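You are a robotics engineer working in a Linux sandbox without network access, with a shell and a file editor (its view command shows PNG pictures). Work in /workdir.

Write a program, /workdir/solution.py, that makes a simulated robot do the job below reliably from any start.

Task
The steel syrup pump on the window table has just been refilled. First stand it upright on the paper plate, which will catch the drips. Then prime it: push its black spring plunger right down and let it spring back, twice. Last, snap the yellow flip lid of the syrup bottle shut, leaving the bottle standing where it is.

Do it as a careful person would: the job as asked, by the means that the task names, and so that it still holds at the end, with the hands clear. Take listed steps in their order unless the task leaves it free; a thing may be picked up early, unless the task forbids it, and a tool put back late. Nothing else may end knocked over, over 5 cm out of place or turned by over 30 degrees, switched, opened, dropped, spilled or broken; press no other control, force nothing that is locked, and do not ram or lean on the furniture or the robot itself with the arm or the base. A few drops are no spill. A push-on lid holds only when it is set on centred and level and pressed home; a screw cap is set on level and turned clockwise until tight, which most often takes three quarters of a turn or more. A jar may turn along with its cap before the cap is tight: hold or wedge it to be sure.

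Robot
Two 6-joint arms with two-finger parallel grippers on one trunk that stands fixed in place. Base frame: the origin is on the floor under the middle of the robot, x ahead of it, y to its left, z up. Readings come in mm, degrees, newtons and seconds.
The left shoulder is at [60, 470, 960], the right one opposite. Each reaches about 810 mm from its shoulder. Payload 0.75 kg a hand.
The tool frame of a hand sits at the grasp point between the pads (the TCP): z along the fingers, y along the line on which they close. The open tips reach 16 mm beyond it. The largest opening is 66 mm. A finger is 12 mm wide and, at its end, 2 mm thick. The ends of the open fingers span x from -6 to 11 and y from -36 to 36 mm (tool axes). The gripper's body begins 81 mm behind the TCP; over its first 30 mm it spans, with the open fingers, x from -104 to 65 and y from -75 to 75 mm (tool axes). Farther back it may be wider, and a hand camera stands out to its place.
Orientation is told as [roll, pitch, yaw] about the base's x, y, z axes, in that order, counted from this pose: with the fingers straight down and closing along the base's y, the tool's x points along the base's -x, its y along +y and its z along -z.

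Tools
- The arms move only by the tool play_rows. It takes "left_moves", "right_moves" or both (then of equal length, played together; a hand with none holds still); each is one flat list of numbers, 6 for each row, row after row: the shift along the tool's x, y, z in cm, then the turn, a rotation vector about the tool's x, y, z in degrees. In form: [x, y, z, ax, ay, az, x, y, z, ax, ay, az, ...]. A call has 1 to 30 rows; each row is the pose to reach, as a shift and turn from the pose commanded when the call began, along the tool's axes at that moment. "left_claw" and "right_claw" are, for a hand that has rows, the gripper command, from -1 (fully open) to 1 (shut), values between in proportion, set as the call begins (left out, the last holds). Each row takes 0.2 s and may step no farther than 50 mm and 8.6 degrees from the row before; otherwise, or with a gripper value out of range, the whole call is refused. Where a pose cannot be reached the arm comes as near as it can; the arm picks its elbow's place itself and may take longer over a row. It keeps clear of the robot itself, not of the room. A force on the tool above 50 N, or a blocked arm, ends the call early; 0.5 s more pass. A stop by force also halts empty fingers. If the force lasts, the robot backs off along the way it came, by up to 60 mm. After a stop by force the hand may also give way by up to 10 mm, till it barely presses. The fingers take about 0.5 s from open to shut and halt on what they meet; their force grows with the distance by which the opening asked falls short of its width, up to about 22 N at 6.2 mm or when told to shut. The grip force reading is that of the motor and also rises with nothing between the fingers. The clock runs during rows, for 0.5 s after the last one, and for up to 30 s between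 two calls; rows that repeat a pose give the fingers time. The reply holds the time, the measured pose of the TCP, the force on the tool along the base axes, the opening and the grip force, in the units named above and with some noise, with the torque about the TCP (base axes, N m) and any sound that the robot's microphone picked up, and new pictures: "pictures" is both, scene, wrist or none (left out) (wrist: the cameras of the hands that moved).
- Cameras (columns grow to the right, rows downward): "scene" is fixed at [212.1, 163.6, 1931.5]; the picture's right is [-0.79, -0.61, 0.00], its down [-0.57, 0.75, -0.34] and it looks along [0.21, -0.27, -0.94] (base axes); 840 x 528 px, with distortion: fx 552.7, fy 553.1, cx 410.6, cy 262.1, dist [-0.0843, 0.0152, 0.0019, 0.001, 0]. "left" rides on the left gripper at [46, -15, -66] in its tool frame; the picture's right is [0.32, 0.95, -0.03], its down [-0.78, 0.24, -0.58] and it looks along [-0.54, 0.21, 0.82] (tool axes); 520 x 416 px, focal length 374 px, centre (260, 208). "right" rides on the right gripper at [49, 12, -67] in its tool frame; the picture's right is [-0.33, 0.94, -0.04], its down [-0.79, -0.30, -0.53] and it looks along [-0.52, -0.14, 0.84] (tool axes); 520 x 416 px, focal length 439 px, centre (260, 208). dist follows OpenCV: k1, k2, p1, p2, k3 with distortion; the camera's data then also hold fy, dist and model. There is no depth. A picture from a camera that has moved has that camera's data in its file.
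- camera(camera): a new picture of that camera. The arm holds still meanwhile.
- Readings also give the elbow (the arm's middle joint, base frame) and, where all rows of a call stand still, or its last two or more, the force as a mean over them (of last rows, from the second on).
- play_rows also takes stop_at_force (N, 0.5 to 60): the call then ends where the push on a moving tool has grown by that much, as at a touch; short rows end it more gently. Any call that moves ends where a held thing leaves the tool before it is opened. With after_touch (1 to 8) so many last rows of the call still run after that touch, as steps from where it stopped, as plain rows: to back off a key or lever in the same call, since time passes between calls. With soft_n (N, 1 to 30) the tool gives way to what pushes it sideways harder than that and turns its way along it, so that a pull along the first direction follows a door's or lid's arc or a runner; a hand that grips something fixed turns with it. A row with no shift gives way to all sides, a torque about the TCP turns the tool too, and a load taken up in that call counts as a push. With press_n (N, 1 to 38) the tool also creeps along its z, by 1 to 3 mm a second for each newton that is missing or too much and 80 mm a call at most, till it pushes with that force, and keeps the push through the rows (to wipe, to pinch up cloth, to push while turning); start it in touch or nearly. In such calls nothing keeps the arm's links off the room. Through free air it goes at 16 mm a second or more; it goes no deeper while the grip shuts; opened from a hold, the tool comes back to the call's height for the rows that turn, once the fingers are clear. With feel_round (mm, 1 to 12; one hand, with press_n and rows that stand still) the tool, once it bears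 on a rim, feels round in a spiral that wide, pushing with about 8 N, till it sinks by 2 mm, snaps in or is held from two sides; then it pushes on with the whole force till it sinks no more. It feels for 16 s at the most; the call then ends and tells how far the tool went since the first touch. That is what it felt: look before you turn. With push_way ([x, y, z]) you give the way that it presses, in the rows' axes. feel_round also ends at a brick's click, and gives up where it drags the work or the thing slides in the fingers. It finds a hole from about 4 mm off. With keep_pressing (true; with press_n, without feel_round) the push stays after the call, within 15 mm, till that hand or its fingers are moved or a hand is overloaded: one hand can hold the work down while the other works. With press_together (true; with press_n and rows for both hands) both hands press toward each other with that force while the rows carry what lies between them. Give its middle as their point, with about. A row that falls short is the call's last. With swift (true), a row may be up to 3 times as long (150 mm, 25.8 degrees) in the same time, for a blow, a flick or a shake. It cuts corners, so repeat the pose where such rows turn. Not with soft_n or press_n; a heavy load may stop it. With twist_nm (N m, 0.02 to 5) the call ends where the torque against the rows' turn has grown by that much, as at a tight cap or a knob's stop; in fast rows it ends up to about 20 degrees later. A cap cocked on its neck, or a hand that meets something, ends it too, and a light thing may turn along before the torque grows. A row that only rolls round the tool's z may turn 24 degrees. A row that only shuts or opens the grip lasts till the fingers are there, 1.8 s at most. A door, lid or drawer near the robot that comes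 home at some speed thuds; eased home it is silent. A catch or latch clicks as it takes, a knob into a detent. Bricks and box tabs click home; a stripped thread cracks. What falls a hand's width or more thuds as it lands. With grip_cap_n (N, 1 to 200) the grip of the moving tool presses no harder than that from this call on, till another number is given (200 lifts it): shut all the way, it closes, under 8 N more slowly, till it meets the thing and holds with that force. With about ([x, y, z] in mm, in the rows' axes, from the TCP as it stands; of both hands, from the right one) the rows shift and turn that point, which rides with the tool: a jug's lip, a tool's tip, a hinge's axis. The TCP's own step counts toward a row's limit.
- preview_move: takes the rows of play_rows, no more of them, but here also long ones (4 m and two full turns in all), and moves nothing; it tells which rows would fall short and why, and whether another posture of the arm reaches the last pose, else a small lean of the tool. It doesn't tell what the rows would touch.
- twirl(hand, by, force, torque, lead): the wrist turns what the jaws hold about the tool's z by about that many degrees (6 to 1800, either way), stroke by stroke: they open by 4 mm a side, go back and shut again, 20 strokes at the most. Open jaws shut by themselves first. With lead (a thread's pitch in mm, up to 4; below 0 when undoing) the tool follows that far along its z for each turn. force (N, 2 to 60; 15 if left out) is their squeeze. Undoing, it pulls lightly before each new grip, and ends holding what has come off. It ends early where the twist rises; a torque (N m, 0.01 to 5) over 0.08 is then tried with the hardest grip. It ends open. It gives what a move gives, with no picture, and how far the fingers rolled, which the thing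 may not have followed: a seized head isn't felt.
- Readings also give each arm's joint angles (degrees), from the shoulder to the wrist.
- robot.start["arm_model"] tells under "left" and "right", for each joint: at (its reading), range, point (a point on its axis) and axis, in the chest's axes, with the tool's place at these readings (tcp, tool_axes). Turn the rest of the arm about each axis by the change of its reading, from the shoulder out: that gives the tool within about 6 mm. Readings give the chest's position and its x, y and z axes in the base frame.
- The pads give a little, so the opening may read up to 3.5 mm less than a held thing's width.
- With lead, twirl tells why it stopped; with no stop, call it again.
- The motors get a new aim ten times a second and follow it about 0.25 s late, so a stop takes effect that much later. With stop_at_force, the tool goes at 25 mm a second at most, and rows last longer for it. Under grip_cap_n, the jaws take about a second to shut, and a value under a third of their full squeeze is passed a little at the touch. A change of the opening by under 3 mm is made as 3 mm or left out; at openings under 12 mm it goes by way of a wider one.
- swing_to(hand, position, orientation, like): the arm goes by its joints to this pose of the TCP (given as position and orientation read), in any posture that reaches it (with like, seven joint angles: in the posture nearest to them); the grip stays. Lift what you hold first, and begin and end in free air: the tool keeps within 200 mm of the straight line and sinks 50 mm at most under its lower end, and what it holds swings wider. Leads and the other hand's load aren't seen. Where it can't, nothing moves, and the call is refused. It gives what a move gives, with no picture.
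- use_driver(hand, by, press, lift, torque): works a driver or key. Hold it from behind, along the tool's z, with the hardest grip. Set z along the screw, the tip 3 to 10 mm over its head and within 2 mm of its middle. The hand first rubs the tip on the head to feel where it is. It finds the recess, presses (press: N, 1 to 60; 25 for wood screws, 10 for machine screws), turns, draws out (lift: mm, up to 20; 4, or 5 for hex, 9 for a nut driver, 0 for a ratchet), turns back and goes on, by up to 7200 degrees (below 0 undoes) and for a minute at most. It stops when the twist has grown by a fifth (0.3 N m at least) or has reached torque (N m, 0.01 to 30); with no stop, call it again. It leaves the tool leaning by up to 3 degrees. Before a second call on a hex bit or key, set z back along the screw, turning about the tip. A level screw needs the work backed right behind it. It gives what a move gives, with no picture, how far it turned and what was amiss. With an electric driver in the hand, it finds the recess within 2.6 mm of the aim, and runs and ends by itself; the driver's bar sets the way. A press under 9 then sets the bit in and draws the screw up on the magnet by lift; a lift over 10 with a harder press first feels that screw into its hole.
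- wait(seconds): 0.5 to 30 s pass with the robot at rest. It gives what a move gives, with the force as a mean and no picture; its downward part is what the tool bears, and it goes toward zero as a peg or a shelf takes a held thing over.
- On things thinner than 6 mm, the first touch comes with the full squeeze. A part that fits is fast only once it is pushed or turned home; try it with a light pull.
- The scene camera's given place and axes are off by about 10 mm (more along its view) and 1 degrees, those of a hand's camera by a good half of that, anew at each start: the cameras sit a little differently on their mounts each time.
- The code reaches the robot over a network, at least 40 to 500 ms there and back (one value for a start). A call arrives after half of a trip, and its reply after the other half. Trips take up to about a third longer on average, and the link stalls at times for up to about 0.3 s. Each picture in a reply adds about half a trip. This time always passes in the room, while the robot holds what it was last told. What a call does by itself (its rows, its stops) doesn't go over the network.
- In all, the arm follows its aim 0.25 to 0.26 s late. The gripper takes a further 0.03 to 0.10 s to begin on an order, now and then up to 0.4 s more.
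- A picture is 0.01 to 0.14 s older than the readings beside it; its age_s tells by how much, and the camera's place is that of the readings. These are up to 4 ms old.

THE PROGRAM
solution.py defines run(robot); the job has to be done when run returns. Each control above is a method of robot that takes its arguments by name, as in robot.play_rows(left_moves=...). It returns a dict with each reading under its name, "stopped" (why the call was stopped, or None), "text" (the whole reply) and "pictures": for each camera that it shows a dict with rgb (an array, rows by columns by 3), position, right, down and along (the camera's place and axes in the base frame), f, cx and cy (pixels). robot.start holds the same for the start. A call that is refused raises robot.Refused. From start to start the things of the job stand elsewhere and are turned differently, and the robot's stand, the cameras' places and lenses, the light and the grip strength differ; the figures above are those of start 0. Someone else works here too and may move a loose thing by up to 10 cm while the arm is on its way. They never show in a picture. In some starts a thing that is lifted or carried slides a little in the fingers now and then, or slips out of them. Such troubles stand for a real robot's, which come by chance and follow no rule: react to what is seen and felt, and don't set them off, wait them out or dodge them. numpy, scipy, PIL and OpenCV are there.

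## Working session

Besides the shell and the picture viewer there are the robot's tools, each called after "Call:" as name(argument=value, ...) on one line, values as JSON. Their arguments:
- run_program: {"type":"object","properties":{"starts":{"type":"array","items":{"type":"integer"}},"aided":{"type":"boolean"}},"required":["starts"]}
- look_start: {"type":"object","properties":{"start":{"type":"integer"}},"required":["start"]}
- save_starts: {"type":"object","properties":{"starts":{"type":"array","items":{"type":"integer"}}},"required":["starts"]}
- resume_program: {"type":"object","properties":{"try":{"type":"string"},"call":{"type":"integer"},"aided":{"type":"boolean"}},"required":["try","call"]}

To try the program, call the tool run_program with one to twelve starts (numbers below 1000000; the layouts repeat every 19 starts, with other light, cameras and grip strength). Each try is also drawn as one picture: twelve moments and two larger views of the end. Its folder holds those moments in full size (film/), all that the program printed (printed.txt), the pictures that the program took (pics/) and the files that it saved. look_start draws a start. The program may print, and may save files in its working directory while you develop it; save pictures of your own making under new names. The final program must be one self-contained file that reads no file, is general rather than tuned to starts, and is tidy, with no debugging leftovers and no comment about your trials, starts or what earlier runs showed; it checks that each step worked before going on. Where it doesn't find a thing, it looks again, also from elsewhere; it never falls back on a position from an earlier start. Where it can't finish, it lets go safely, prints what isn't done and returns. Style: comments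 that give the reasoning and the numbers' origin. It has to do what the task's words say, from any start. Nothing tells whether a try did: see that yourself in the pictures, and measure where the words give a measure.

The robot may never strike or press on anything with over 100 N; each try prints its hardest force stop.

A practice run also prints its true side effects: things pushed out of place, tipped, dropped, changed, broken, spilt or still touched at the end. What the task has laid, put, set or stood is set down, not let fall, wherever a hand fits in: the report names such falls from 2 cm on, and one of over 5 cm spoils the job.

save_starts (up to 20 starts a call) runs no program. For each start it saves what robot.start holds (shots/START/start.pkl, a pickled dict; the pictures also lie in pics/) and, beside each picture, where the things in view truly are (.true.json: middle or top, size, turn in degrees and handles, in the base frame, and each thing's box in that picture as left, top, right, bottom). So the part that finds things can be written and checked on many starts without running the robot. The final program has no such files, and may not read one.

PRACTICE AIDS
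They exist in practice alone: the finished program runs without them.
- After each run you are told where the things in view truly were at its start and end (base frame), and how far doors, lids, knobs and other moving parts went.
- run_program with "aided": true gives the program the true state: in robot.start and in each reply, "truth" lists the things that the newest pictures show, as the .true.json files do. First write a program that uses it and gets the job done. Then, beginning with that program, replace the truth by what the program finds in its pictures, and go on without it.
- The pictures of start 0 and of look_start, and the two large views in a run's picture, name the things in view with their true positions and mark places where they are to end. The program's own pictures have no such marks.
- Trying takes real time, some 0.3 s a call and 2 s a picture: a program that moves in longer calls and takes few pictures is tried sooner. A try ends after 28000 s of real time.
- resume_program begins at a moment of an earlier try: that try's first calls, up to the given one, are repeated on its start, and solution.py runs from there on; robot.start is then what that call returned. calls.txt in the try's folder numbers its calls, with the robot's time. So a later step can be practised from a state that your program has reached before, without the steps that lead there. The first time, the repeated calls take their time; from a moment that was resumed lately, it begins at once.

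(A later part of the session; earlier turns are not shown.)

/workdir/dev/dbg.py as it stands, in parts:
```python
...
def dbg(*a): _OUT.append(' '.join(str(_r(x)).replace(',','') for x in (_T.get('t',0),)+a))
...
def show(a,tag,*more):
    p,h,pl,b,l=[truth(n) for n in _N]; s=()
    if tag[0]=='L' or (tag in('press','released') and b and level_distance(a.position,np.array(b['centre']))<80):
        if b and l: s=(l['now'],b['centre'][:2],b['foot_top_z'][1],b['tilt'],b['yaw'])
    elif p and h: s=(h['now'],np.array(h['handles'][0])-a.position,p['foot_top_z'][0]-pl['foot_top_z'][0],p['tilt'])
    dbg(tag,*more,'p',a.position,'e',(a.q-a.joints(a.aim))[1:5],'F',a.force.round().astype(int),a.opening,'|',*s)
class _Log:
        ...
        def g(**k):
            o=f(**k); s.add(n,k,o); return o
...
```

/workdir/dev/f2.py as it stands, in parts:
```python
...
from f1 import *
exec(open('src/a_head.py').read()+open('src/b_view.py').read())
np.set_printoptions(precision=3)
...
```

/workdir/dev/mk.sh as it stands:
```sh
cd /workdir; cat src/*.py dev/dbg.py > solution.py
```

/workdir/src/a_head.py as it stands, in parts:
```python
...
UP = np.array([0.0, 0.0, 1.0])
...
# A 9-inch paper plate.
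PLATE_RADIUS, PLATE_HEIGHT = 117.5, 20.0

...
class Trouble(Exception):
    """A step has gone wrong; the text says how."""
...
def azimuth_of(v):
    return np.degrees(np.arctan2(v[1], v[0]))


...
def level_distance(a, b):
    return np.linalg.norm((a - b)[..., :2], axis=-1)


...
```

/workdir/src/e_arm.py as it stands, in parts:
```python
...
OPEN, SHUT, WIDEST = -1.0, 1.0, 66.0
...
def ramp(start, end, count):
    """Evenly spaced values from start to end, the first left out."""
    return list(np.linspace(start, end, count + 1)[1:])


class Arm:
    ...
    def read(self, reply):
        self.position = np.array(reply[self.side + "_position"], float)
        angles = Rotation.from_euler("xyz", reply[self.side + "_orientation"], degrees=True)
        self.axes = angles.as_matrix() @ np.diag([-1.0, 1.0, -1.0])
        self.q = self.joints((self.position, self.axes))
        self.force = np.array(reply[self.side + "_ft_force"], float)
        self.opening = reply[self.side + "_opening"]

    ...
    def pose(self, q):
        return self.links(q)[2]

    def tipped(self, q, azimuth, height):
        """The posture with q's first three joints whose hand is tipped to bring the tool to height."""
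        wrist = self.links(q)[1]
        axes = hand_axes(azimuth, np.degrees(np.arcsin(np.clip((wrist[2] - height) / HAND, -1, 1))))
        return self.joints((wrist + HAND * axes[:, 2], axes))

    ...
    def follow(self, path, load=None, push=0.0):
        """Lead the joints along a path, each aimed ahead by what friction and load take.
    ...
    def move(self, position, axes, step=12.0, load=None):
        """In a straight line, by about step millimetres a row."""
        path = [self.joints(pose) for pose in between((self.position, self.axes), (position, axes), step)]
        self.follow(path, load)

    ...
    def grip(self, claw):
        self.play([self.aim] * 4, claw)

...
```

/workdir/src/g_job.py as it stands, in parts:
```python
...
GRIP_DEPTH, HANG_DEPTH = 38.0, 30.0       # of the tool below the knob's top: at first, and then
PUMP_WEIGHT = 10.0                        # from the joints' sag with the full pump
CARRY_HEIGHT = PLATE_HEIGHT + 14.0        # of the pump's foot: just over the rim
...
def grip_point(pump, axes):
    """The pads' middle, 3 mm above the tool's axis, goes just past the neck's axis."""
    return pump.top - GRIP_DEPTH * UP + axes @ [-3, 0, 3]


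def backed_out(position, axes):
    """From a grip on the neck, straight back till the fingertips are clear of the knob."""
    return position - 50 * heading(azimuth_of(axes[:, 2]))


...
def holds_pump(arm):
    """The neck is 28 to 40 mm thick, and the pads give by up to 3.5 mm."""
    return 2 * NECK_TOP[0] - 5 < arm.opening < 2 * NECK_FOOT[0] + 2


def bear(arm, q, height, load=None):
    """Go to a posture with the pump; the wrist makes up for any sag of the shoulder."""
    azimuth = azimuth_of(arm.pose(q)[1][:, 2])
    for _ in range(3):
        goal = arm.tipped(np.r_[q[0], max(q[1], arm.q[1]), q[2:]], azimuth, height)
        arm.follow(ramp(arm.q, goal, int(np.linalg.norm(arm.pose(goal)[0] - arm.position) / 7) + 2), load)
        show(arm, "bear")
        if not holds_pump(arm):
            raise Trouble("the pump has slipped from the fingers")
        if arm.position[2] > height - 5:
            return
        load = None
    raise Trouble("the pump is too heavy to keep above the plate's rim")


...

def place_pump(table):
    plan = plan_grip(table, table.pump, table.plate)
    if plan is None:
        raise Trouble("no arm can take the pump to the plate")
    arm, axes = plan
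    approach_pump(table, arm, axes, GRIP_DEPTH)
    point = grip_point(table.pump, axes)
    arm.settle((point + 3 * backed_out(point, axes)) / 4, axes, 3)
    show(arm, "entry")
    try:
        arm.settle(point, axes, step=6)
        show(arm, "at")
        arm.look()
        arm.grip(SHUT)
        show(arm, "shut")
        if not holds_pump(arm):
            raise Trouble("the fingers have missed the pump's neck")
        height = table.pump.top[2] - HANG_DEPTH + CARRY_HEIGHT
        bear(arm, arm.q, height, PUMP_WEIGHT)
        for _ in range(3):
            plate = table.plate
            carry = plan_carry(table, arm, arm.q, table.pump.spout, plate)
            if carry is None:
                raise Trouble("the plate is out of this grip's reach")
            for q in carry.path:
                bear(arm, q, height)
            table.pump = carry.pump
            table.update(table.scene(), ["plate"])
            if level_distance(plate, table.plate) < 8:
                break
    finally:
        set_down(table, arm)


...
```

```bash
cd /workdir && grep -v -E 'travel|^[0-9.]+ (plate|bottle|pump) ' runs/017_start1/dbg.txt | sed -E 's/ p \[[^]]*\]//' | cut -c1-150; echo; grep -E 'plan|stroke|on plate|lowered|opened|track|bear' runs/017_start8/dbg.txt | sed -E 's/ p \[[^]]*\]//'| cut -c1-150
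```

```text
1.4 mount left [57.8 -6.9 -69.4] 0.98
4.9 mount right [46.8 10.5 -66.2] 0.96
13.2 on plate 206.72 302.79
13.2 grip plan 14 ['left' 30.13 [-23 12 7.74] 15.13 [-11.6 46.4 66.8 -94.8 83.9 -66.4]]
31.2 entry e [-0.44 0.42 0.43 -0.3] F [-13 9 4] 66.0 | -0.0 [10.2 -30.5 40.5] 0.0 0
33.4 at e [-0.36 0.55 -0.24 0.05] F [-15 15 2] 66.0 | -0.0 [-2.6 3.6 42.1] 0.0 0
35.4 shut e [-0.33 0.35 0.64 -0.04] F [-13 12 2] 33.0 | -0.0 [-0.6 4.6 42.5] 0.0 0
38.6 bear e [3.2 1.5 1.7 -1.8] F [-10 9 -14] 32.4 | -0.0 [-2.1 6.8 40.3] 38.0 6
40.5 bear e [3.2 1.4 1.5 -1.5] F [-5 3 -14] 32.4 | -0.0 [-2.3 7.4 40.6] 39.0 6
42.4 bear e [3.2 1.0 1.3 -1.4] F [5 -5 -15] 32.4 | -0.0 [-1.1 7.7 40.8] 37.0 6
44.2 bear e [3.2 1.7 1.6 -0.9] F [-23 13 -17] 30.3 | -0.0 [-1.0 4.1 36.8] 39.0 2
46.0 bear e [3.3 0.8 1.9 -1.2] F [11 -6 -16] 30.3 | -0.0 [-0.8 4.2 37.7] 38.0 2
48.0 bear e [3.2 0.8 1.9 -0.8] F [7 -5 -16] 30.3 | -0.0 [-0.5 4.2 37.5] 39.0 3
50.0 bear e [3.3 0.7 2.2 -0.9] F [7 -4 -17] 30.3 | -0.0 [-0.4 3.9 37.9] 38.0 2
52.0 bear e [3.3 0.8 2.2 -1.1] F [15 -6 -17] 30.3 | -0.0 [-0.2 4.4 38.2] 38.0 3
54.0 bear e [3.3 0.9 1.9 -1.0] F [5 -3 -17] 30.3 | -0.0 [0.1 4.7 37.9] 39.0 3
57.0 lowered e [1.8 0.7 2.1 -0.6] F [-3 0 -11] 30.3 | -0.0 [0.6 5.1 37.7] 23.0 3
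58.8 unloaded e [-0.43 0.05 0.37 0.15] F [-10 2 6] 30.0 | -0.0 [0.9 3.4 36.2] 7.0 1
60.4 opened e [-0.11 0.01 -0.03 0.2] F [-13 2 4] 66.0 | -0.0 [-2.1 -0.1 37.8] 7.0 0
63.2 backed e [2.4 -0.4 -0.5 0.0] F [23 -4 -8] 66.0 | -0.0 [-7.8 -48.2 34.3] 7.0 0
74.7 on plate 4.59 98.94
74.7 plunger plan left [18 48 29.33 [-39.1 21.9 76.1 22.2 44.6 146.0]] 595.96
89.7 on plate 6.46 97.19
94.6 press 33.16 [0.0 0.0] e [-0.53 -0.21 -0.36 0.31] F [3 -3 6] 0.0 | -0.0 [5.2 -4.1 -25.0] 7.0 0
95.6 press 21.84 [-0.4 0.0] e [-0.47 -0.24 -0.15 0.2] F [2 -2 8] 0.0 | -0.0 [5.6 -4.1 -13.8] 7.0 0
96.7 press 18.31 [-0.4 0.2] e [0.67 -0.65 -0.05 0.33] F [12 -11 8] 0.0 | 2.4 [5.6 -4.3 -13.2] 8.0 0
97.7 press 16.46 [-0.4 0.1] e [-0.07 -0.78 0.06 -0.01] F [13 -11 12] 0.0 | 4.1 [5.6 -4.2 -12.3] 8.0 0
99.0 press 13.65 [-0.3 0.0] e [-2.3 -0.9 -0.1 -0.5] F [-2 0 16] 0.0 | 6.9 [5.5 -4.1 -12.5] 8.0 0
100.1 press 11.46 [0.0 0.1] e [-3.0 -1.1 0.1 -0.8] F [4 -5 24] 0.0 | 9.1 [5.2 -4.2 -12.3] 8.0 0
101.1 press 10.08 [-0.2 0.1] e [-3.7 -1.4 0.7 -0.9] F [5 -6 27] 0.0 | 10.4 [5.4 -4.2 -12.9] 7.0 0
102.1 press 8.23 [-0.3 0.5] e [-4.3 -1.8 0.6 -0.9] F [-4 3 25] 0.0 | 12.2 [5.5 -4.6 -13.1] 7.0 0
103.1 press 7.55 [-0.1 0.5] e [-5.1 -2.2 0.3 -0.9] F [3 -3 35] 0.0 | 13.0 [5.3 -4.6 -12.4] 8.0 0
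104.1 press 7.59 [0.0 0.5] e [-5.9 -2.5 0.9 -1.0] F [2 -2 40] 0.0 | 13.0 [5.2 -4.6 -12.4] 8.0 0
108.5 released e [1.38 0.04 -0.44 -0.09] F [14 -11 2] 0.0 | -0.0 [4.9 -4.8 -22.3] 7.0 0
108.5 stroke -2.45
111.5 on plate 5.82 96.91
117.2 press 32.06 [0.0 0.0] e [-0.8 0.28 -0.56 -0.35] F [2 -4 7] 0.0 | -0.0 [4.7 -4.7 -23.3] 7.0 0
118.2 press 20.92 [0.4 0.9] e [-0.54 -0.2 -0.23 0.1] F [-1 0 5] 0.0 | 0.5 [4.3 -5.6 -13.3] 7.0 0
119.3 press 18.81 [0.2 1.1] e [0.51 -0.73 -0.47 0.32] F [14 -11 8] 0.0 | 2.7 [4.5 -5.8 -13.1] 7.0 0
120.3 press 16.86 [0.0 1.1] e [-0.29 -0.75 -0.45 -0.13] F [15 -10 12] 0.0 | 4.4 [4.7 -5.8 -13.1] 7.0 0
121.7 press 13.46 [0.2 1.0] e [-2.5 -0.8 0.2 -0.5] F [-9 8 11] 0.0 | 7.6 [4.5 -5.7 -12.7] 7.0 0
122.7 press 12.26 [0.5 0.6] e [-3.1 -1.3 0.9 -0.4] F [2 -1 23] 0.0 | 9.0 [4.2 -5.3 -12.5] 8.0 0
123.7 press 9.16 [0.4 0.8] e [-3.7 -1.4 1.2 -0.8] F [6 -3 30] 0.0 | 11.7 [4.3 -5.5 -12.4] 7.0 0
124.7 press 8.84 [0.2 0.8] e [-4.4 -2.0 0.7 -0.7] F [4 -1 30] 0.0 | 12.2 [4.5 -5.5 -12.1] 7.0 0
125.7 press 7.89 [0.5 0.7] e [-5.2 -2.1 0.8 -1.2] F [4 -1 38] 0.0 | 13.0 [4.2 -5.4 -12.1] 8.0 0
126.7 press 7.9 [0.4 0.7] e [-6.0 -2.4 1.4 -1.7] F [11 -6 45] 0.0 | 13.0 [4.3 -6.4 -12.1] 8.0 0
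131.4 released e [-0.49 0.73 -0.36 -0.07] F [-15 13 -6] 0.0 | -0.0 [4.0 -6.9 -25.7] 7.0 0
131.4 stroke -2.11
146.1 on plate 4.31 99.01
146.1 lid plan left [-100 30 59.17 11.61 [-11.4 4.2 123.1 -68.0 68.4 -58.4]]
152.0 track [349.3 223.2 771.8 1.0 3.9 144.9 0.7 0.8] 1.02 0.86 0.54
154.9 track [351.2 221.5 770.5 1.0 3.3 150.7 -0.1 0.8] 1.01 0.89 0.49
154.9 Lseen [351.2 221.5 934.3] e [-0.34 -0.33 -0.14 0.86] F [3 1 6] 66.0 | 148.6 [356.0 223.0] 935.0 0 -88.0
159.8 Lsweep [-1.2 -2.1 0.1] e [-0.44 0.57 -0.19 0.07] F [-14 0 -2] 0.0 | 148.6 [356.0 223.0] 935.0 0 -88.0
163.5 Lsweep [-0.76 -0.75 0.83] e [-0.45 -0.18 -0.17 0.53] F [3 0 7] 0.0 | 148.6 [356.0 223.0] 935.0 0 -88.0
165.3 Lsweep [1.65 1.69 0.23] e [-0.43 0.59 -0.32 0.53] F [-12 4 2] 0.0 | 148.6 [356.0 223.0] 935.0 0 -88.0
167.1 Lsweep [0.9 0.4 -2.7] e [1.5 -0.28 -0.4 0.01] F [14 -1 -6] 0.0 | 141.6 [355.0 222.0] 935.0 0 -88.0
168.5 Lsweep [-0.95 -0.05 0.75] e [1.34 0.51 -0.15 0.15] F [0 0 -10] 0.0 | 116.2 [356.0 222.0] 935.0 0 -88.0
169.9 Lsweep [0.58 0.19 0.37] e [1.22 -0.2 -0.3 -0.07] F [15 -2 -6] 0.0 | 110.6 [356.0 222.0] 935.0 0 -88.0
171.3 Lsweep [0.3 0.06 0.51] e [1.22 -0.24 -0.38 0.01] F [14 -2 -5] 0.0 | 95.6 [356.0 222.0] 935.0 0 -88.0
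172.7 Lsweep [-0.65 0.54 0.49] e [1.16 -0.21 -0.13 0.47] F [15 -1 -3] 0.0 | 71.7 [356.0 222.0] 935.0 0 -88.0
174.1 Lsweep [-0.67 0.28 0.08] e [1.06 -0.01 -0.25 0.5] F [15 -1 -4] 0.0 | 47.9 [356.0 222.0] 935.0 0 -88.0
175.5 Lsweep [0.29 -0.57 0.77] e [1.07 -0.13 -0.31 0.57] F [14 -2 -3] 0.0 | 24.8 [356.0 222.0] 935.0 0 -88.0
180.6 track [351.8 222.0 770.9 1.0 2.7 24.7 -0.6 1.1] 1.01 0.89 0.46
180.6 Lseen [351.8 222.0 935.3] e [-0.56 0.51 -0.22 0.52] F [-13 -1 -2] 66.0 | 24.7 [356.0 222.0] 935.0 0 -88.0
185.9 press 31.3 [0.0 0.0] e [-0.7 -0.09 -0.13 0.56] F [3 2 6] 0.0 | 24.7 [356.0 222.0] 935.0 0 -88.0
186.9 press 25.82 [-0.7 0.5] e [-0.77 -0.11 -0.31 0.58] F [3 1 6] 0.0 | 24.3 [356.0 222.0] 935.0 0 -88.0
187.9 press 18.5 [-1.5 1.0] e [-0.66 0.05 -0.41 0.59] F [3 1 6] 0.0 | 12.2 [356.0 222.0] 935.0 0 -88.0
188.9 press 15.02 [-0.5 0.0] e [-0.86 -0.26 -0.37 0.8] F [2 2 9] 0.0 | 5.0 [356.0 222.0] 935.0 0 -88.0
189.9 press 13.76 [1.3 -1.2] e [-1.03 -0.59 -1.25 1.04] F [6 0 13] 0.0 | 3.8 [356.0 222.0] 935.0 0 -88.0
190.9    !! {'heard': 'click'}
190.9 press 12.1 [0.7 -0.6] e [-1.4 -0.8 -2.0 1.2] F [8 0 18] 0.0 | -0.0 [356.0 222.0] 935.0 0 -88.0
193.9 released e [1.08 0.53 -0.4 0.77] F [3 0 -7] 0.0 | -0.0 [356.0 222.0] 935.0 0 -88.0
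197.8 track [352.0 221.6 771.4 1.0 3.1 -5.4 -0.1 1.0] 1.02 0.68 0.42
197.8 Lseen [352.0 221.6 936.4] e [-0.5 0.81 -0.55 0.11] F [4 0 1] 66.0 | -0.0 [356.0 222.0] 935.0 0 -88.0
204.9 on plate 4.29 99.0
204.9 on plate 4.29 99.0

13.3 on plate 223.21 125.84
13.3 grip plan 20 ['right' 33.06 [23 12 7.74] 18.06 [43.4 60.1 39.9 124.9 20.5 53.9]]
36.2 bear e [2.6 1.5 -2.4 -2.1] F [-16 -9 -12] 31.7 | -0.0 [-2.1 -2.9 41.6] 39.0 3
38.5 bear e [2.4 1.8 -1.9 -1.3] F [-23 -16 -12] 31.7 | -0.0 [-3.1 -3.6 42.1] 43.0 4
40.8 bear e [2.8 1.6 -1.6 -1.0] F [-26 -16 -13] 31.7 | -0.0 [-2.8 -3.1 41.5] 39.0 4
43.0 bear e [3.1 1.4 -1.6 -1.2] F [-27 -22 -12] 31.7 | -0.0 [-2.5 -3.3 41.7] 39.0 4
45.1 bear e [2.9 1.9 -1.0 -1.4] F [-28 -24 -11] 31.7 | -0.0 [-2.2 -3.8 41.8] 40.0 4
47.2 bear e [3.3 1.2 -2.1 -1.2] F [-29 -29 -10] 31.7 | -0.0 [-2.9 -4.1 42.3] 40.0 5
49.3 bear e [3.3 1.4 -2.7 -1.1] F [-24 -30 -6] 31.7 | -0.0 [-2.8 -3.7 42.2] 39.0 5
52.4 lowered e [3.5 0.3 -2.3 -1.4] F [-8 -7 -8] 31.7 | -0.0 [-2.2 -3.2 43.0] 15.0 3
56.5 opened e [0.18 -0.79 -1.68 -0.31] F [-4 -5 1] 65.6 | -0.0 [0.1 3.9 41.9] 8.0 0
72.8 on plate 2.36 98.5
72.8 plunger plan left [-18 38 29.83 [-27.9 26.5 73.7 -33.9 35.2 -135.8]] 638.38
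87.9 on plate 8.39 93.61
108.7 stroke 0.45
112.2 on plate 8.0 93.93
132.9 stroke 0.5
148.1 on plate 2.4 98.46
148.1 lid plan left [-100 30 59.83 14.32 [-16.9 11.2 114.7 -68.6 67.1 -60.6]]
154.4 track [370.5 182.6 769.1 1.1 -0.8 133.5 0.5 0.3] 1.07 0.94 0.62
157.2 track [372.8 178.9 769.3 1.1 0.2 137.3 0.7 -0.6] 1.07 0.91 0.54
182.6 track [373.8 179.5 769.6 1.1 -0.2 17.2 -0.5 0.9] 1.08 0.93 0.56
199.3 track [374.2 179.5 770.4 1.1 1.1 -5.8 0.2 0.8] 1.08 0.74 0.47
207.6 on plate 2.4 98.46
207.6 on plate 2.4 98.46
```

View /workdir/runs/017_start1/film.png

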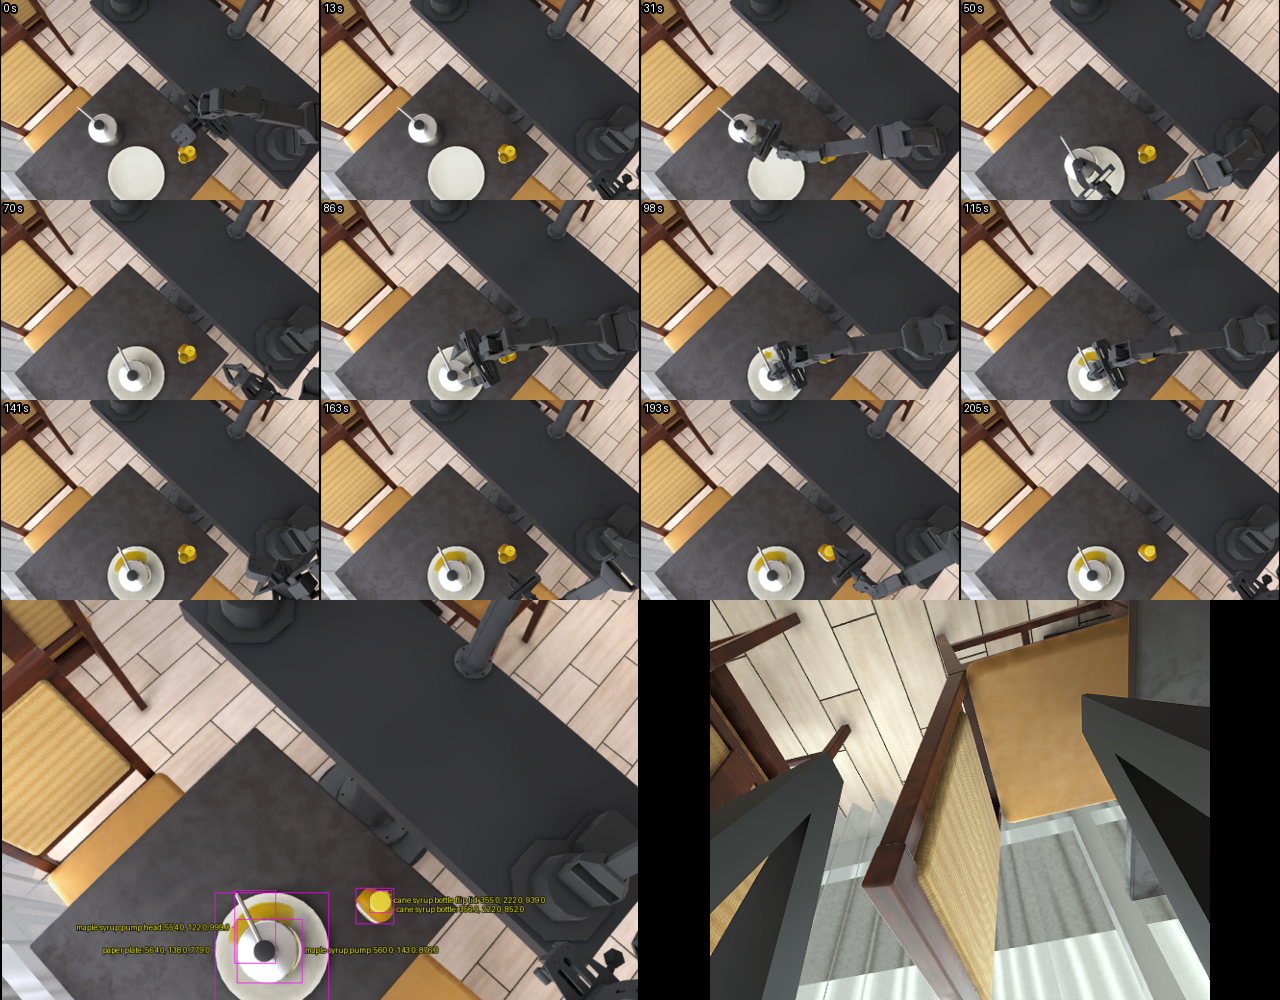

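```bash
cd /workdir && python - <<'E'
p='src/g_job.py'; s=open(p).read()
a=s.index('def bear('); b=s.index('def place_pump')
s=s[:a]+'''def standing_height(table, arm):
    """The tool's height at which the held pump stands; the taper tells how far it has slid."""
    return table.pump.top[2] - np.interp(arm.opening, (27, 32), (HANG_DEPTH, GRIP_DEPTH + 2))


def bear(table, arm, q, load=None):
    """Go to a posture with the pump; the wrist makes up for any sag or slide."""
    azimuth = azimuth_of(arm.pose(q)[1][:, 2])
    for _ in range(4):
        goal = arm.tipped(np.r_[q[0], max(q[1], arm.q[1]), q[2:]], azimuth,
                          standing_height(table, arm) + CARRY_HEIGHT)
        arm.follow(ramp(arm.q, goal, int(np.linalg.norm(arm.pose(goal)[0] - arm.position) / 7) + 2), load)
        show(arm, "bear")
        if not holds_pump(arm):
            raise Trouble("the pump has slipped from the fingers")
        if arm.position[2] > standing_height(table, arm) + CARRY_HEIGHT - 5:
            return
        load = None
    raise Trouble("the pump is too heavy to keep above the plate's rim")


def set_down(table, arm):
    """Lower the pump till it stands, let go and draw the hand back."""
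    if holds_pump(arm):
        # The tool is level with the shoulder, so that joint alone takes it straight down.
        drop = (arm.position[2] - standing_height(table, arm) - PLATE_FLOOR) / level_distance(arm.position, arm.shoulder)
        goal = arm.q + np.degrees(drop) * np.eye(6)[1]
        arm.follow(ramp(arm.q, goal, 10))
        show(arm, "lowered")
        for load in (PUMP_WEIGHT / 2, 0):
            arm.follow([goal + 0.3 * np.eye(6)[1]], load)
        show(arm, "unloaded")
    arm.grip(OPEN)
    show(arm, "opened")
    arm.move(backed_out(arm.position, arm.axes) + 3 * UP, arm.axes, 6, load=2)
    show(arm, "backed")


'''+s[b:]
s=s.replace('''        height = table.pump.top[2] - HANG_DEPTH + CARRY_HEIGHT
        bear(arm, arm.q, height, PUMP_WEIGHT)''','''        bear(table, arm, arm.q, PUMP_WEIGHT)''')
s=s.replace('bear(arm, q, height)\n','bear(table, arm, q)\n')
s=s.replace('''            table.pump = carry.pump
''','''            table.pump = carry.pump
            dbg("carried", carry.pump.top - table.plate, grip_point(carry.pump, arm.axes) - arm.position, azimuth_of(arm.axes[:, 2]), arm.q)
''')
open(p,'w').write(s)
p='src/a_head.py'; s=open(p).read()
s=s.replace("PLATE_RADIUS, PLATE_HEIGHT = 117.5, 20.0","PLATE_RADIUS, PLATE_HEIGHT, PLATE_FLOOR = 117.5, 20.0, 7.0")
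open(p,'w').write(s)
E
cat > dev/sum.py <<'E'
import sys,re,glob,pickle,numpy as np
num=lambda s:[float(x) for x in re.findall(r'-?\d+\.?\d*',s)]
for d in sorted(sum((glob.glob(f'/workdir/runs/{a}*') for a in sys.argv[1:]),[]),key=lambda d:num(d)):
    L=open(d+'/dbg.txt').read().splitlines(); g=lambda t:[l for l in L if l.split(' ',1)[1].startswith(t)]
    F=lambda l:np.array(num(re.search(r'F \[([^]]*)\]',l)[1])); E=lambda l:num(re.search(r' e \[([^]]*)\]',l)[1]); T=lambda l:num(l.split('|')[1]) or [np.nan]*6
    o=[d.split('/')[-1]]
    B=g('bear')
    if B: o+=['carry',''.join(l.split("'")[1][0] if "'" in l else '-' for l in g('grip plan')),'h%.0f-%.0f tilt%.0f F%.0f e%.1f'%(min(T(l)[-2] for l in B),max(T(l)[-2] for l in B),max(T(l)[-1] for l in B),max(np.linalg.norm(F(l)) for l in B),max(E(l)[0] for l in B))]
    log=pickle.load(open(d+'/log.pkl','rb')); tr={}
    for n,k,r in log:
        for t in r.get('truth') or []: tr[t['name']]=t
    C=g('carried')
    if C and tr:
        c=num(C[-1])[1:]; e=np.subtract(tr['maple syrup pump']['centre'],tr['paper plate']['centre'])[:2]; a=np.radians(c[6]); R=np.array([[np.cos(a),np.sin(a)],[-np.sin(a),np.cos(a)]])
        y=np.radians(tr['maple syrup pump']['yaw']-90)
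        o+=['err',(R@(e-c[:2])).round().astype(int),'arm',(-R@c[3:5]).round().astype(int),'out%.0f'%np.linalg.norm(e+100*np.array([np.cos(y),np.sin(y)]))]
    if g('on plate'): o+=['seen%.0f/%.0f'%tuple(num(g('on plate')[-1])[1:])]
    o+=['|']+['%s%.0f'%(l.split()[3][0],num(l)[-1]) for l in g('plunger plan')]; cur=[]; lid=False
    for l in L:
        w=l.split()[1]
        if w=='lid': lid=True; o+=['|',l.split()[3][0]+'%.0f'%num(l)[1]]
        if w=='press': cur.append(l)
        if w=='stroke':
            full=[F(x)[2] for x in cur if T(x)[0]>=12.7]
            o+=['%.1f@%s/%.0f e%.1f d%.1f'%(max(T(x)[0] for x in cur),'%.0f'%full[0] if full else '-',max(np.linalg.norm(F(x)) for x in cur),-min(E(x)[0] for x in cur),num(l)[1])]; cur=[]
        if w=='released' and lid: o+=['F%.0f tilt%.0f d%.0f'%(F(cur[-1])[2],max(T(x)[-2] for x in cur),num(cur[-1])[1]-15)]; cur=[]
        if w=='track': o+=['(%.0f %.2f)'%(num(l)[6],num(l)[10])]
    o+=['q%.2f'%min(num(l)[6] for l in g('pump'))] if g('pump') else []
    print(*o)
    for l in L:
        if re.search('MOVED|TROUBLE|stopped|thud',l): print('     ',l[:150])
E
sh dev/mk.sh; python dev/sum.py 017
```

```text
017_start1 carry l h37-39 tilt6 F31 e3.3 seen4/99 | l596 13.0@35/40 e5.9 d-2.5 13.0@38/47 e6.0 d-2.1 | l-100 (145 0.86) (151 0.89) (25 0.89) F18 tilt0 d-3 (-5 0.68) q0.65
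017_start8 carry r h39-43 tilt5 F42 e3.3 seen2/98 | l638 13.0@32/35 e5.7 d0.5 13.0@27/33 e5.1 d0.5 | l-100 (134 0.94) (137 0.91) (17 0.93) F13 tilt0 d1 (-6 0.74) q0.72
```

Call:
run_program(starts=[2,3,4,5,6,7,9,10], aided=true)

```text
start 2: the program ran to its end; ended at 199 s after 121 calls; force stops 1, the hardest at 50 N; side effects: none; picture: runs/018_start2/film.png
truly, at the start (base frame, mm): maple syrup pump middle [519.0, -45.0, 869.0], turned -44.0 degrees; paper plate middle [570.0, 179.0, 779.0], turned 161.0 degrees; maple syrup pump head middle [504.0, -61.0, 992.0], slid to -0.0 (shut 0.0, open 13.0); cane syrup bottle flip lid middle [407.0, 266.0, 944.0], turned to 120.0 degrees (shut 0.0, open 150.0); cane syrup bottle middle [377.0, 269.0, 848.0], turned -95.0 degrees
truly, at the end (base frame, mm): maple syrup pump middle [587.0, 165.0, 876.0], turned -64.0 degrees; paper plate middle [570.0, 179.0, 779.0], turned 161.0 degrees; maple syrup pump head middle [567.0, 156.0, 999.0], slid to -0.0 (shut 0.0, open 13.0); cane syrup bottle flip lid middle [376.0, 269.0, 933.0], turned to -0.0 degrees (shut 0.0, open 150.0); cane syrup bottle middle [377.0, 269.0, 848.0], turned -95.0 degrees
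truly, parts that move: maple syrup pump head slides from 0 (shut) to 13 (open) mm: -0 at the start, -0 to 13 on the way, -0 at the end; cane syrup bottle flip lid turns from 0 (shut) to 150 (open) degrees: 120 at the start, -0 to 120 on the way, -0 at the end

start 3: the program ran to its end; ended at 197 s after 111 calls; force stops 0; side effects: spilled 20 ml or g; something was spilt; picture: runs/018_start3/film.png
truly, at the start (base frame, mm): maple syrup pump middle [514.0, -103.0, 868.0], turned 116.0 degrees; paper plate middle [550.0, 126.0, 778.0], turned -19.0 degrees; maple syrup pump head middle [534.0, -93.0, 992.0], slid to -0.0 (shut 0.0, open 13.0); cane syrup bottle flip lid middle [393.0, 205.0, 954.0], turned to 133.4 degrees (shut 0.0, open 150.0); cane syrup bottle middle [357.0, 205.0, 854.0], turned -90.0 degrees
truly, at the end (base frame, mm): maple syrup pump middle [551.0, 125.0, 875.0], turned 118.0 degrees; paper plate middle [551.0, 124.0, 778.0], turned -19.0 degrees; maple syrup pump head middle [570.0, 135.0, 999.0], slid to -0.0 (shut 0.0, open 13.0); cane syrup bottle flip lid middle [357.0, 205.0, 946.0], turned to -0.0 degrees (shut 0.0, open 150.0); cane syrup bottle middle [357.0, 205.0, 854.0], turned -90.0 degrees
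truly, parts that move: maple syrup pump head slides from 0 (shut) to 13 (open) mm: -0 at the start, -0 to 13 on the way, -0 at the end; cane syrup bottle flip lid turns from 0 (shut) to 150 (open) degrees: 133.4 at the start, -0 to 133.4 on the way, -0 at the end

start 4: the program ran to its end; ended at 247 s after 128 calls; force stops 0; side effects: none; picture: runs/018_start4/film.png
truly, at the start (base frame, mm): maple syrup pump middle [527.0, -116.0, 871.0], turned 22.0 degrees; paper plate middle [558.0, 114.0, 781.0], turned 175.0 degrees; maple syrup pump head middle [536.0, -137.0, 995.0], slid to -0.0 (shut 0.0, open 13.0); cane syrup bottle flip lid middle [402.0, 197.0, 957.0], turned to 137.9 degrees (shut 0.0, open 150.0); cane syrup bottle middle [365.0, 198.0, 858.0], turned -91.0 degrees
truly, at the end (base frame, mm): maple syrup pump middle [534.0, 123.0, 879.0], turned 73.0 degrees; paper plate middle [558.0, 113.0, 781.0], turned 175.0 degrees; maple syrup pump head middle [555.0, 117.0, 1002.0], slid to -0.0 (shut 0.0, open 13.0); cane syrup bottle flip lid middle [365.0, 198.0, 950.0], turned to -0.0 degrees (shut 0.0, open 150.0); cane syrup bottle middle [365.0, 198.0, 858.0], turned -91.0 degrees
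truly, parts that move: maple syrup pump head slides from 0 (shut) to 13 (open) mm: -0 at the start, -0 to 13 on the way, -0 at the end; cane syrup bottle flip lid turns from 0 (shut) to 150 (open) degrees: 137.9 at the start, -0 to 137.9 on the way, -0 at the end

start 5: the program ran to its end; ended at 288 s after 147 calls; force stops 1, the hardest at 50 N; side effects: spilled 10 ml or g; something was spilt; picture: runs/018_start5/film.png
truly, at the start (base frame, mm): maple syrup pump middle [533.0, -243.0, 867.0], turned 89.0 degrees; paper plate middle [549.0, -13.0, 777.0], turned -71.0 degrees; maple syrup pump head middle [555.0, -244.0, 991.0], slid to -0.0 (shut 0.0, open 13.0); cane syrup bottle flip lid middle [375.0, 42.0, 939.0], turned to 120.0 degrees (shut 0.0, open 150.0); cane syrup bottle middle [345.0, 40.0, 845.0], turned -86.0 degrees
truly, at the end (base frame, mm): maple syrup pump middle [547.0, -12.0, 874.0], turned 94.0 degrees; paper plate middle [549.0, -13.0, 777.0], turned -71.0 degrees; maple syrup pump head middle [569.0, -10.0, 998.0], slid to -0.0 (shut 0.0, open 13.0); cane syrup bottle flip lid middle [345.0, 40.0, 928.0], turned to -0.0 degrees (shut 0.0, open 150.0)
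truly, parts that move: maple syrup pump head slides from 0 (shut) to 13 (open) mm: -0 at the start, -0 to 13 on the way, -0 at the end; cane syrup bottle flip lid turns from 0 (shut) to 150 (open) degrees: 120 at the start, -0 to 120.1 on the way, -0 at the end
Trying to prime the pump twice: stopped in row 4 (right hand): the force on the tool passed its limit at 50 N (the readings are from after the stop); the commanded pose is now the measured one.
Trying to snap the bottle's lid shut: the bottle is not where it was seen.

start 6: the program ran to its end; ended at 141 s after 47 calls; force stops 0; side effects: none; picture: runs/018_start6/film.png
truly, at the start (base frame, mm): maple syrup pump middle [513.0, -212.0, 875.0], turned 154.0 degrees; paper plate middle [585.0, -10.0, 785.0], turned 96.0 degrees; maple syrup pump head middle [522.0, -192.0, 998.0], slid to -0.0 (shut 0.0, open 13.0); cane syrup bottle flip lid middle [426.0, 99.0, 952.0], turned to 130.6 degrees (shut 0.0, open 150.0); cane syrup bottle middle [393.0, 101.0, 857.0], turned -95.0 degrees
truly, at the end (base frame, mm): maple syrup pump middle [513.0, -212.0, 875.0], turned 154.0 degrees; paper plate middle [585.0, -10.0, 785.0], turned 96.0 degrees; maple syrup pump head middle [522.0, -192.0, 998.0], slid to -0.0 (shut 0.0, open 13.0); cane syrup bottle flip lid middle [426.0, 99.0, 952.0], turned to 130.6 degrees (shut 0.0, open 150.0)
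truly, parts that move: maple syrup pump head slides from 0 (shut) to 13 (open) mm: -0 at the start, -0 to -0 on the way, -0 at the end; cane syrup bottle flip lid turns from 0 (shut) to 150 (open) degrees: 130.6 at the start, 130.6 to 130.6 on the way, 130.6 at the end
Trying to stand the pump on the plate: the pump is not where it was seen.
Trying to stand the pump on the plate: the pump is not where it was seen.
Trying to stand the pump on the plate: the pump is not where it was seen.
Trying to stand the pump on the plate: the pump is not where it was seen.
Not done: stand the pump on the plate.
Not done: prime the pump twice.
Not done: snap the bottle's lid shut.

start 7: the program ran to its end; ended at 261 s after 133 calls; force stops 0; side effects: none; picture: runs/018_start7/film.png
truly, at the start (base frame, mm): maple syrup pump middle [525.0, -275.0, 864.0], turned -8.0 degrees; paper plate middle [573.0, -57.0, 774.0], turned 176.0 degrees; maple syrup pump head middle [522.0, -296.0, 987.0], slid to -0.0 (shut 0.0, open 13.0); cane syrup bottle flip lid middle [404.0, 20.0, 934.0], turned to 130.7 degrees (shut 0.0, open 150.0); cane syrup bottle middle [371.0, 21.0, 842.0], turned -91.0 degrees
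truly, at the end (base frame, mm): maple syrup pump middle [565.0, -34.0, 871.0], turned 17.0 degrees; paper plate middle [573.0, -57.0, 774.0], turned 176.0 degrees; maple syrup pump head middle [572.0, -55.0, 994.0], slid to -0.0 (shut 0.0, open 13.0); cane syrup bottle flip lid middle [371.0, 21.0, 925.0], turned to -0.0 degrees (shut 0.0, open 150.0)
truly, parts that move: maple syrup pump head slides from 0 (shut) to 13 (open) mm: -0 at the start, -0 to 13 on the way, -0 at the end; cane syrup bottle flip lid turns from 0 (shut) to 150 (open) degrees: 130.7 at the start, -0 to 130.8 on the way, -0 at the end
Trying to prime the pump twice: the pump is not where it was seen.

start 9: the program ran to its end; ended at 212 s after 77 calls; force stops 0; side effects: none; picture: runs/018_start9/film.png
truly, at the start (base frame, mm): maple syrup pump middle [509.0, -142.0, 871.0], turned 78.0 degrees; paper plate middle [574.0, 82.0, 781.0], turned -102.0 degrees; maple syrup pump head middle [531.0, -147.0, 994.0], slid to -0.0 (shut 0.0, open 13.0); cane syrup bottle flip lid middle [403.0, 176.0, 952.0], turned to 123.1 degrees (shut 0.0, open 150.0); cane syrup bottle middle [370.0, 179.0, 854.0], turned -95.0 degrees
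truly, at the end (base frame, mm): maple syrup pump middle [550.0, 92.0, 878.0], turned 79.0 degrees; paper plate middle [574.0, 82.0, 781.0], turned -102.0 degrees; maple syrup pump head middle [572.0, 88.0, 1001.0], slid to -0.0 (shut 0.0, open 13.0); cane syrup bottle flip lid middle [403.0, 176.0, 952.0], turned to 123.1 degrees (shut 0.0, open 150.0); cane syrup bottle middle [370.0, 179.0, 854.0], turned -95.0 degrees
truly, parts that move: maple syrup pump head slides from 0 (shut) to 13 (open) mm: -0 at the start, -0 to -0 on the way, -0 at the end; cane syrup bottle flip lid turns from 0 (shut) to 150 (open) degrees: 123.1 at the start, 123.1 to 123.1 on the way, 123.1 at the end
Trying to prime the pump twice: the pump is not where it was seen.
Trying to prime the pump twice: the pump is not where it was seen.
Trying to prime the pump twice: the spout is no longer over the plate.
Trying to prime the pump twice: the pump is not where it was seen.
Not done: prime the pump twice.
Not done: snap the bottle's lid shut.

start 10: the program ran to its end; ended at 159 s after 69 calls; force stops 0; side effects: none; picture: runs/018_start10/film.png
truly, at the start (base frame, mm): maple syrup pump middle [269.0, -948.0, 863.0], turned 118.0 degrees; paper plate middle [449.0, -851.0, 773.0], turned -136.0 degrees; maple syrup pump head middle [289.0, -938.0, 987.0], slid to -0.0 (shut 0.0, open 13.0); cane syrup bottle flip lid middle [410.0, -657.0, 950.0], turned to 109.6 degrees (shut 0.0, open 150.0)
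truly, at the end (base frame, mm): maple syrup pump middle [429.0, -863.0, 870.0], turned 132.0 degrees; paper plate middle [449.0, -852.0, 773.0], turned -135.0 degrees; maple syrup pump head middle [446.0, -848.0, 994.0], slid to -0.0 (shut 0.0, open 13.0); cane syrup bottle flip lid middle [410.0, -657.0, 950.0], turned to 109.6 degrees (shut 0.0, open 150.0); cane syrup bottle middle [392.0, -635.0, 847.0], turned -141.0 degrees
truly, parts that move: maple syrup pump head slides from 0 (shut) to 13 (open) mm: -0 at the start, -0 to -0 on the way, -0 at the end; cane syrup bottle flip lid turns from 0 (shut) to 150 (open) degrees: 109.6 at the start, 109.6 to 109.6 on the way, 109.6 at the end
Trying to prime the pump twice: the pump has been moved.
Trying to prime the pump twice: the pump has been moved.
Trying to prime the pump twice: the pump has been moved.
Trying to prime the pump twice: the pump has been moved.
Not done: prime the pump twice.
Not done: snap the bottle's lid shut.
```

```bash
cd /workdir && python dev/sum.py 018 | grep -v TROUBLE; for s in 6 7 9 10; do echo == $s; grep -B2 TROUBLE runs/018_start$s/dbg.txt | grep -E ' pump \[' ; done; grep -E 'pump \[|on plate' runs/018_start10/dbg.txt | sed -n 5,14p; grep -B3 -A1 -E 'stopped|TROUBLE' runs/018_start5/dbg.txt | cut -c1-150
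```

```text
018_start2 carry l h30-38 tilt6 F33 e3.0 err [20  5] arm [0 1] out93 seen17/93 | l609 13.0@30/36 e5.0 d0.6 13.0@36/42 e6.8 d0.3 | l-90 (122 0.90) (122 0.88) (24 0.81) F40 tilt1 d-2 (7 0.62) q0.70
      100.0    !! {'stopped': 'stopped in row 2 (left hand): the force on the tool passed its limit at 50 N (the readings are from after the stop); 
018_start3 carry r h21-30 tilt8 F40 e3.4 err [13 -7] arm [1 0] out100 seen6/102 | l596 13.0@18/32 e5.0 d-2.5 13.0@21/42 e4.7 d-2.1 | l-90 (134 0.88) (135 0.83) (30 0.84) F11 tilt0 d-7 (4 0.73) q0.72
018_start4 carry r h24-36 tilt5 F40 e3.3 err [-6 10] arm [0 1] out74 seen25/75 | l579 13.0@26/41 e6.7 d-0.6 13.0@36/46 e6.4 d-1.5 | l-100 (134 0.88) (136 0.82) (34 0.87) F47 tilt0 d-8 (-8 0.70) q0.72
018_start5 carry r h25-34 tilt7 F29 e2.1 err [ 9 -9] arm [ 1 -1] out98 seen5/98 | r667 r671 13.0@35/47 e7.5 d-2.2 13.0@32/48 e7.1 d-1.6 | l-90 (-14 0.63) (88 0.59) | l-90 (116 0.88) (117 0.85) (33 0.90) F8 tilt0 d-6 (-8 0.71) q0.66
      144.7    !! {'stopped': 'stopped in row 4 (right hand): the force on the tool passed its limit at 50 N (the readings are from after the stop);
018_start6 seen216/117 | q0.35
018_start7 carry r h24-29 tilt10 F26 e2.0 err [ 2 10] arm [0 0] out76 seen28/72 | r651 r665 13.0@33/42 e7.4 d-1.2 13.0@34/42 e7.2 d-3.3 | l-90 (128 0.92) (129 0.93) (17 0.90) F21 tilt0 d-2 (-8 0.71) q0.62
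018_start9 carry r h22-34 tilt5 F41 e2.9 err [ 0 12] arm [0 0] out75 seen27/75 | l622 l622 l621 l627 q0.45
018_start10 carry r h22-33 tilt1 F23 e1.9 err [-8 -6] arm [ 0 -1] out78 seen23/77 | r536 r536 r536 r536 q0.64
== 6
44.7 pump [511.6 -207.6 1007.8 1.6 3.1] 0.69 0.29
72.7 pump [511.9 -207.3 1007.7 1.5 3.2] 0.64 0.32
100.2 pump [511.5 -207.7 1003.0 4.8 1.4] 0.35 0.29
128.5 pump [511.5 -207.2 1007.8 1.7 3.1] 0.68 0.3
== 7
102.6 pump [564.4 -41.6 1003.4 3.2 0.3] 0.62 0.36
== 9
106.8 pump [541.1 82.6 995.1 3.3 -5.3] 0.54 0.45
136.5 pump [540.6 81.4 994.9 1.9 -3.2] 0.48 0.44
167.3 pump [548.2 80.7 1013.0 5.6 -6.0] 0.7 0.43
198.7 pump [540.9 81.7 994.6 2.6 -4.5] 0.45 0.45
== 10
89.7 pump [424.5 -894.8 985.9 -0.2 -0.9] 0.64 0.45
109.5 pump [424.7 -893.7 985.9 -0.2 -0.8] 0.68 0.44
129.0 pump [422.2 -893.3 985.9 -0.2 -0.7] 0.68 0.46
149.2 pump [424.7 -892.8 985.8 -0.4 -1.1] 0.66 0.45
34.9 pump [277.1 -938.3 991.0 1.7 1.8] 0.7 0.44
79.3 pump [433.1 -854.6 985.9 0.1 -0.3] 0.83 0.64
79.3 on plate 23.28 76.94
89.7 pump [427.3 -869.8 1014.9 -3.0 -0.5] 0.8 0.61
89.7 pump [424.5 -894.8 985.9 -0.2 -0.9] 0.64 0.45
99.1 pump [433.1 -854.8 985.8 0.1 -0.3] 0.84 0.62
99.1 on plate 23.4 76.85
109.5 pump [428.0 -869.6 1015.1 -3.4 -0.1] 0.82 0.6
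109.5 pump [424.7 -893.7 985.9 -0.2 -0.8] 0.68 0.44
118.8 pump [433.1 -854.7 985.8 0.1 -0.3] 0.83 0.63
140.8 press 7.86 [-0.3 0.2] p [534.7 -12.0 1010.6] e [-5.6 -2.4 -1.2 -1.1] F [-2 -4 32] 0.0 | 13.0 [12.3 0.0 -15.6] 7.0 0
142.1 press 7.81 [0.2 0.2] p [535.2 -12.0 1010.5] e [-6.3 -2.8 -1.5 -1.3] F [6 7 42] 0.0 | 13.0 [11.8 0.0 -15.5] 7.0 0
143.3 press 7.52 [-0.1 0.5] p [534.9 -11.7 1010.2] e [-7.1 -3.2 -2.2 -1.5] F [-1 1 42] 0.0 | 13.0 [12.1 -0.3 -15.2] 7.0 0
144.7    !! {'stopped': 'stopped in row 4 (right hand): the force on the tool passed its limit at 50 N (the readings are from after the stop);
144.7 TROUBLE stopped in row 4 (right hand): the force on the tool passed its limit at 50 N (the readings are from after the stop); the commanded pose
144.7 travel right [0.0 -19.0 90.0 0.0 109.0 0.0] [[16311 0] [2965 8] [2570 16] [2773 25] [2867 35]]
--
212.8 travel left [-26.7 -0.7 104.7 -63.2 62.2 -89.3] [[0 0] [160 8] [320 16] [500 25] [700 35]]
220.0 track [347.1 62.6 774.0 1.0 2.7 -13.9 0.4 -0.5] 0.97 0.63 0.38
222.9 track [344.9 60.5 774.3 1.0 19.3 88.4 -0.4 -0.1] 0.98 0.59 0.31
222.9 TROUBLE the bottle is not where it was seen
222.9 travel left [0.0 -19.0 90.0 0.0 109.0 0.0] [[9 0] [160 8] [320 16] [500 25] [700 35]]
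```

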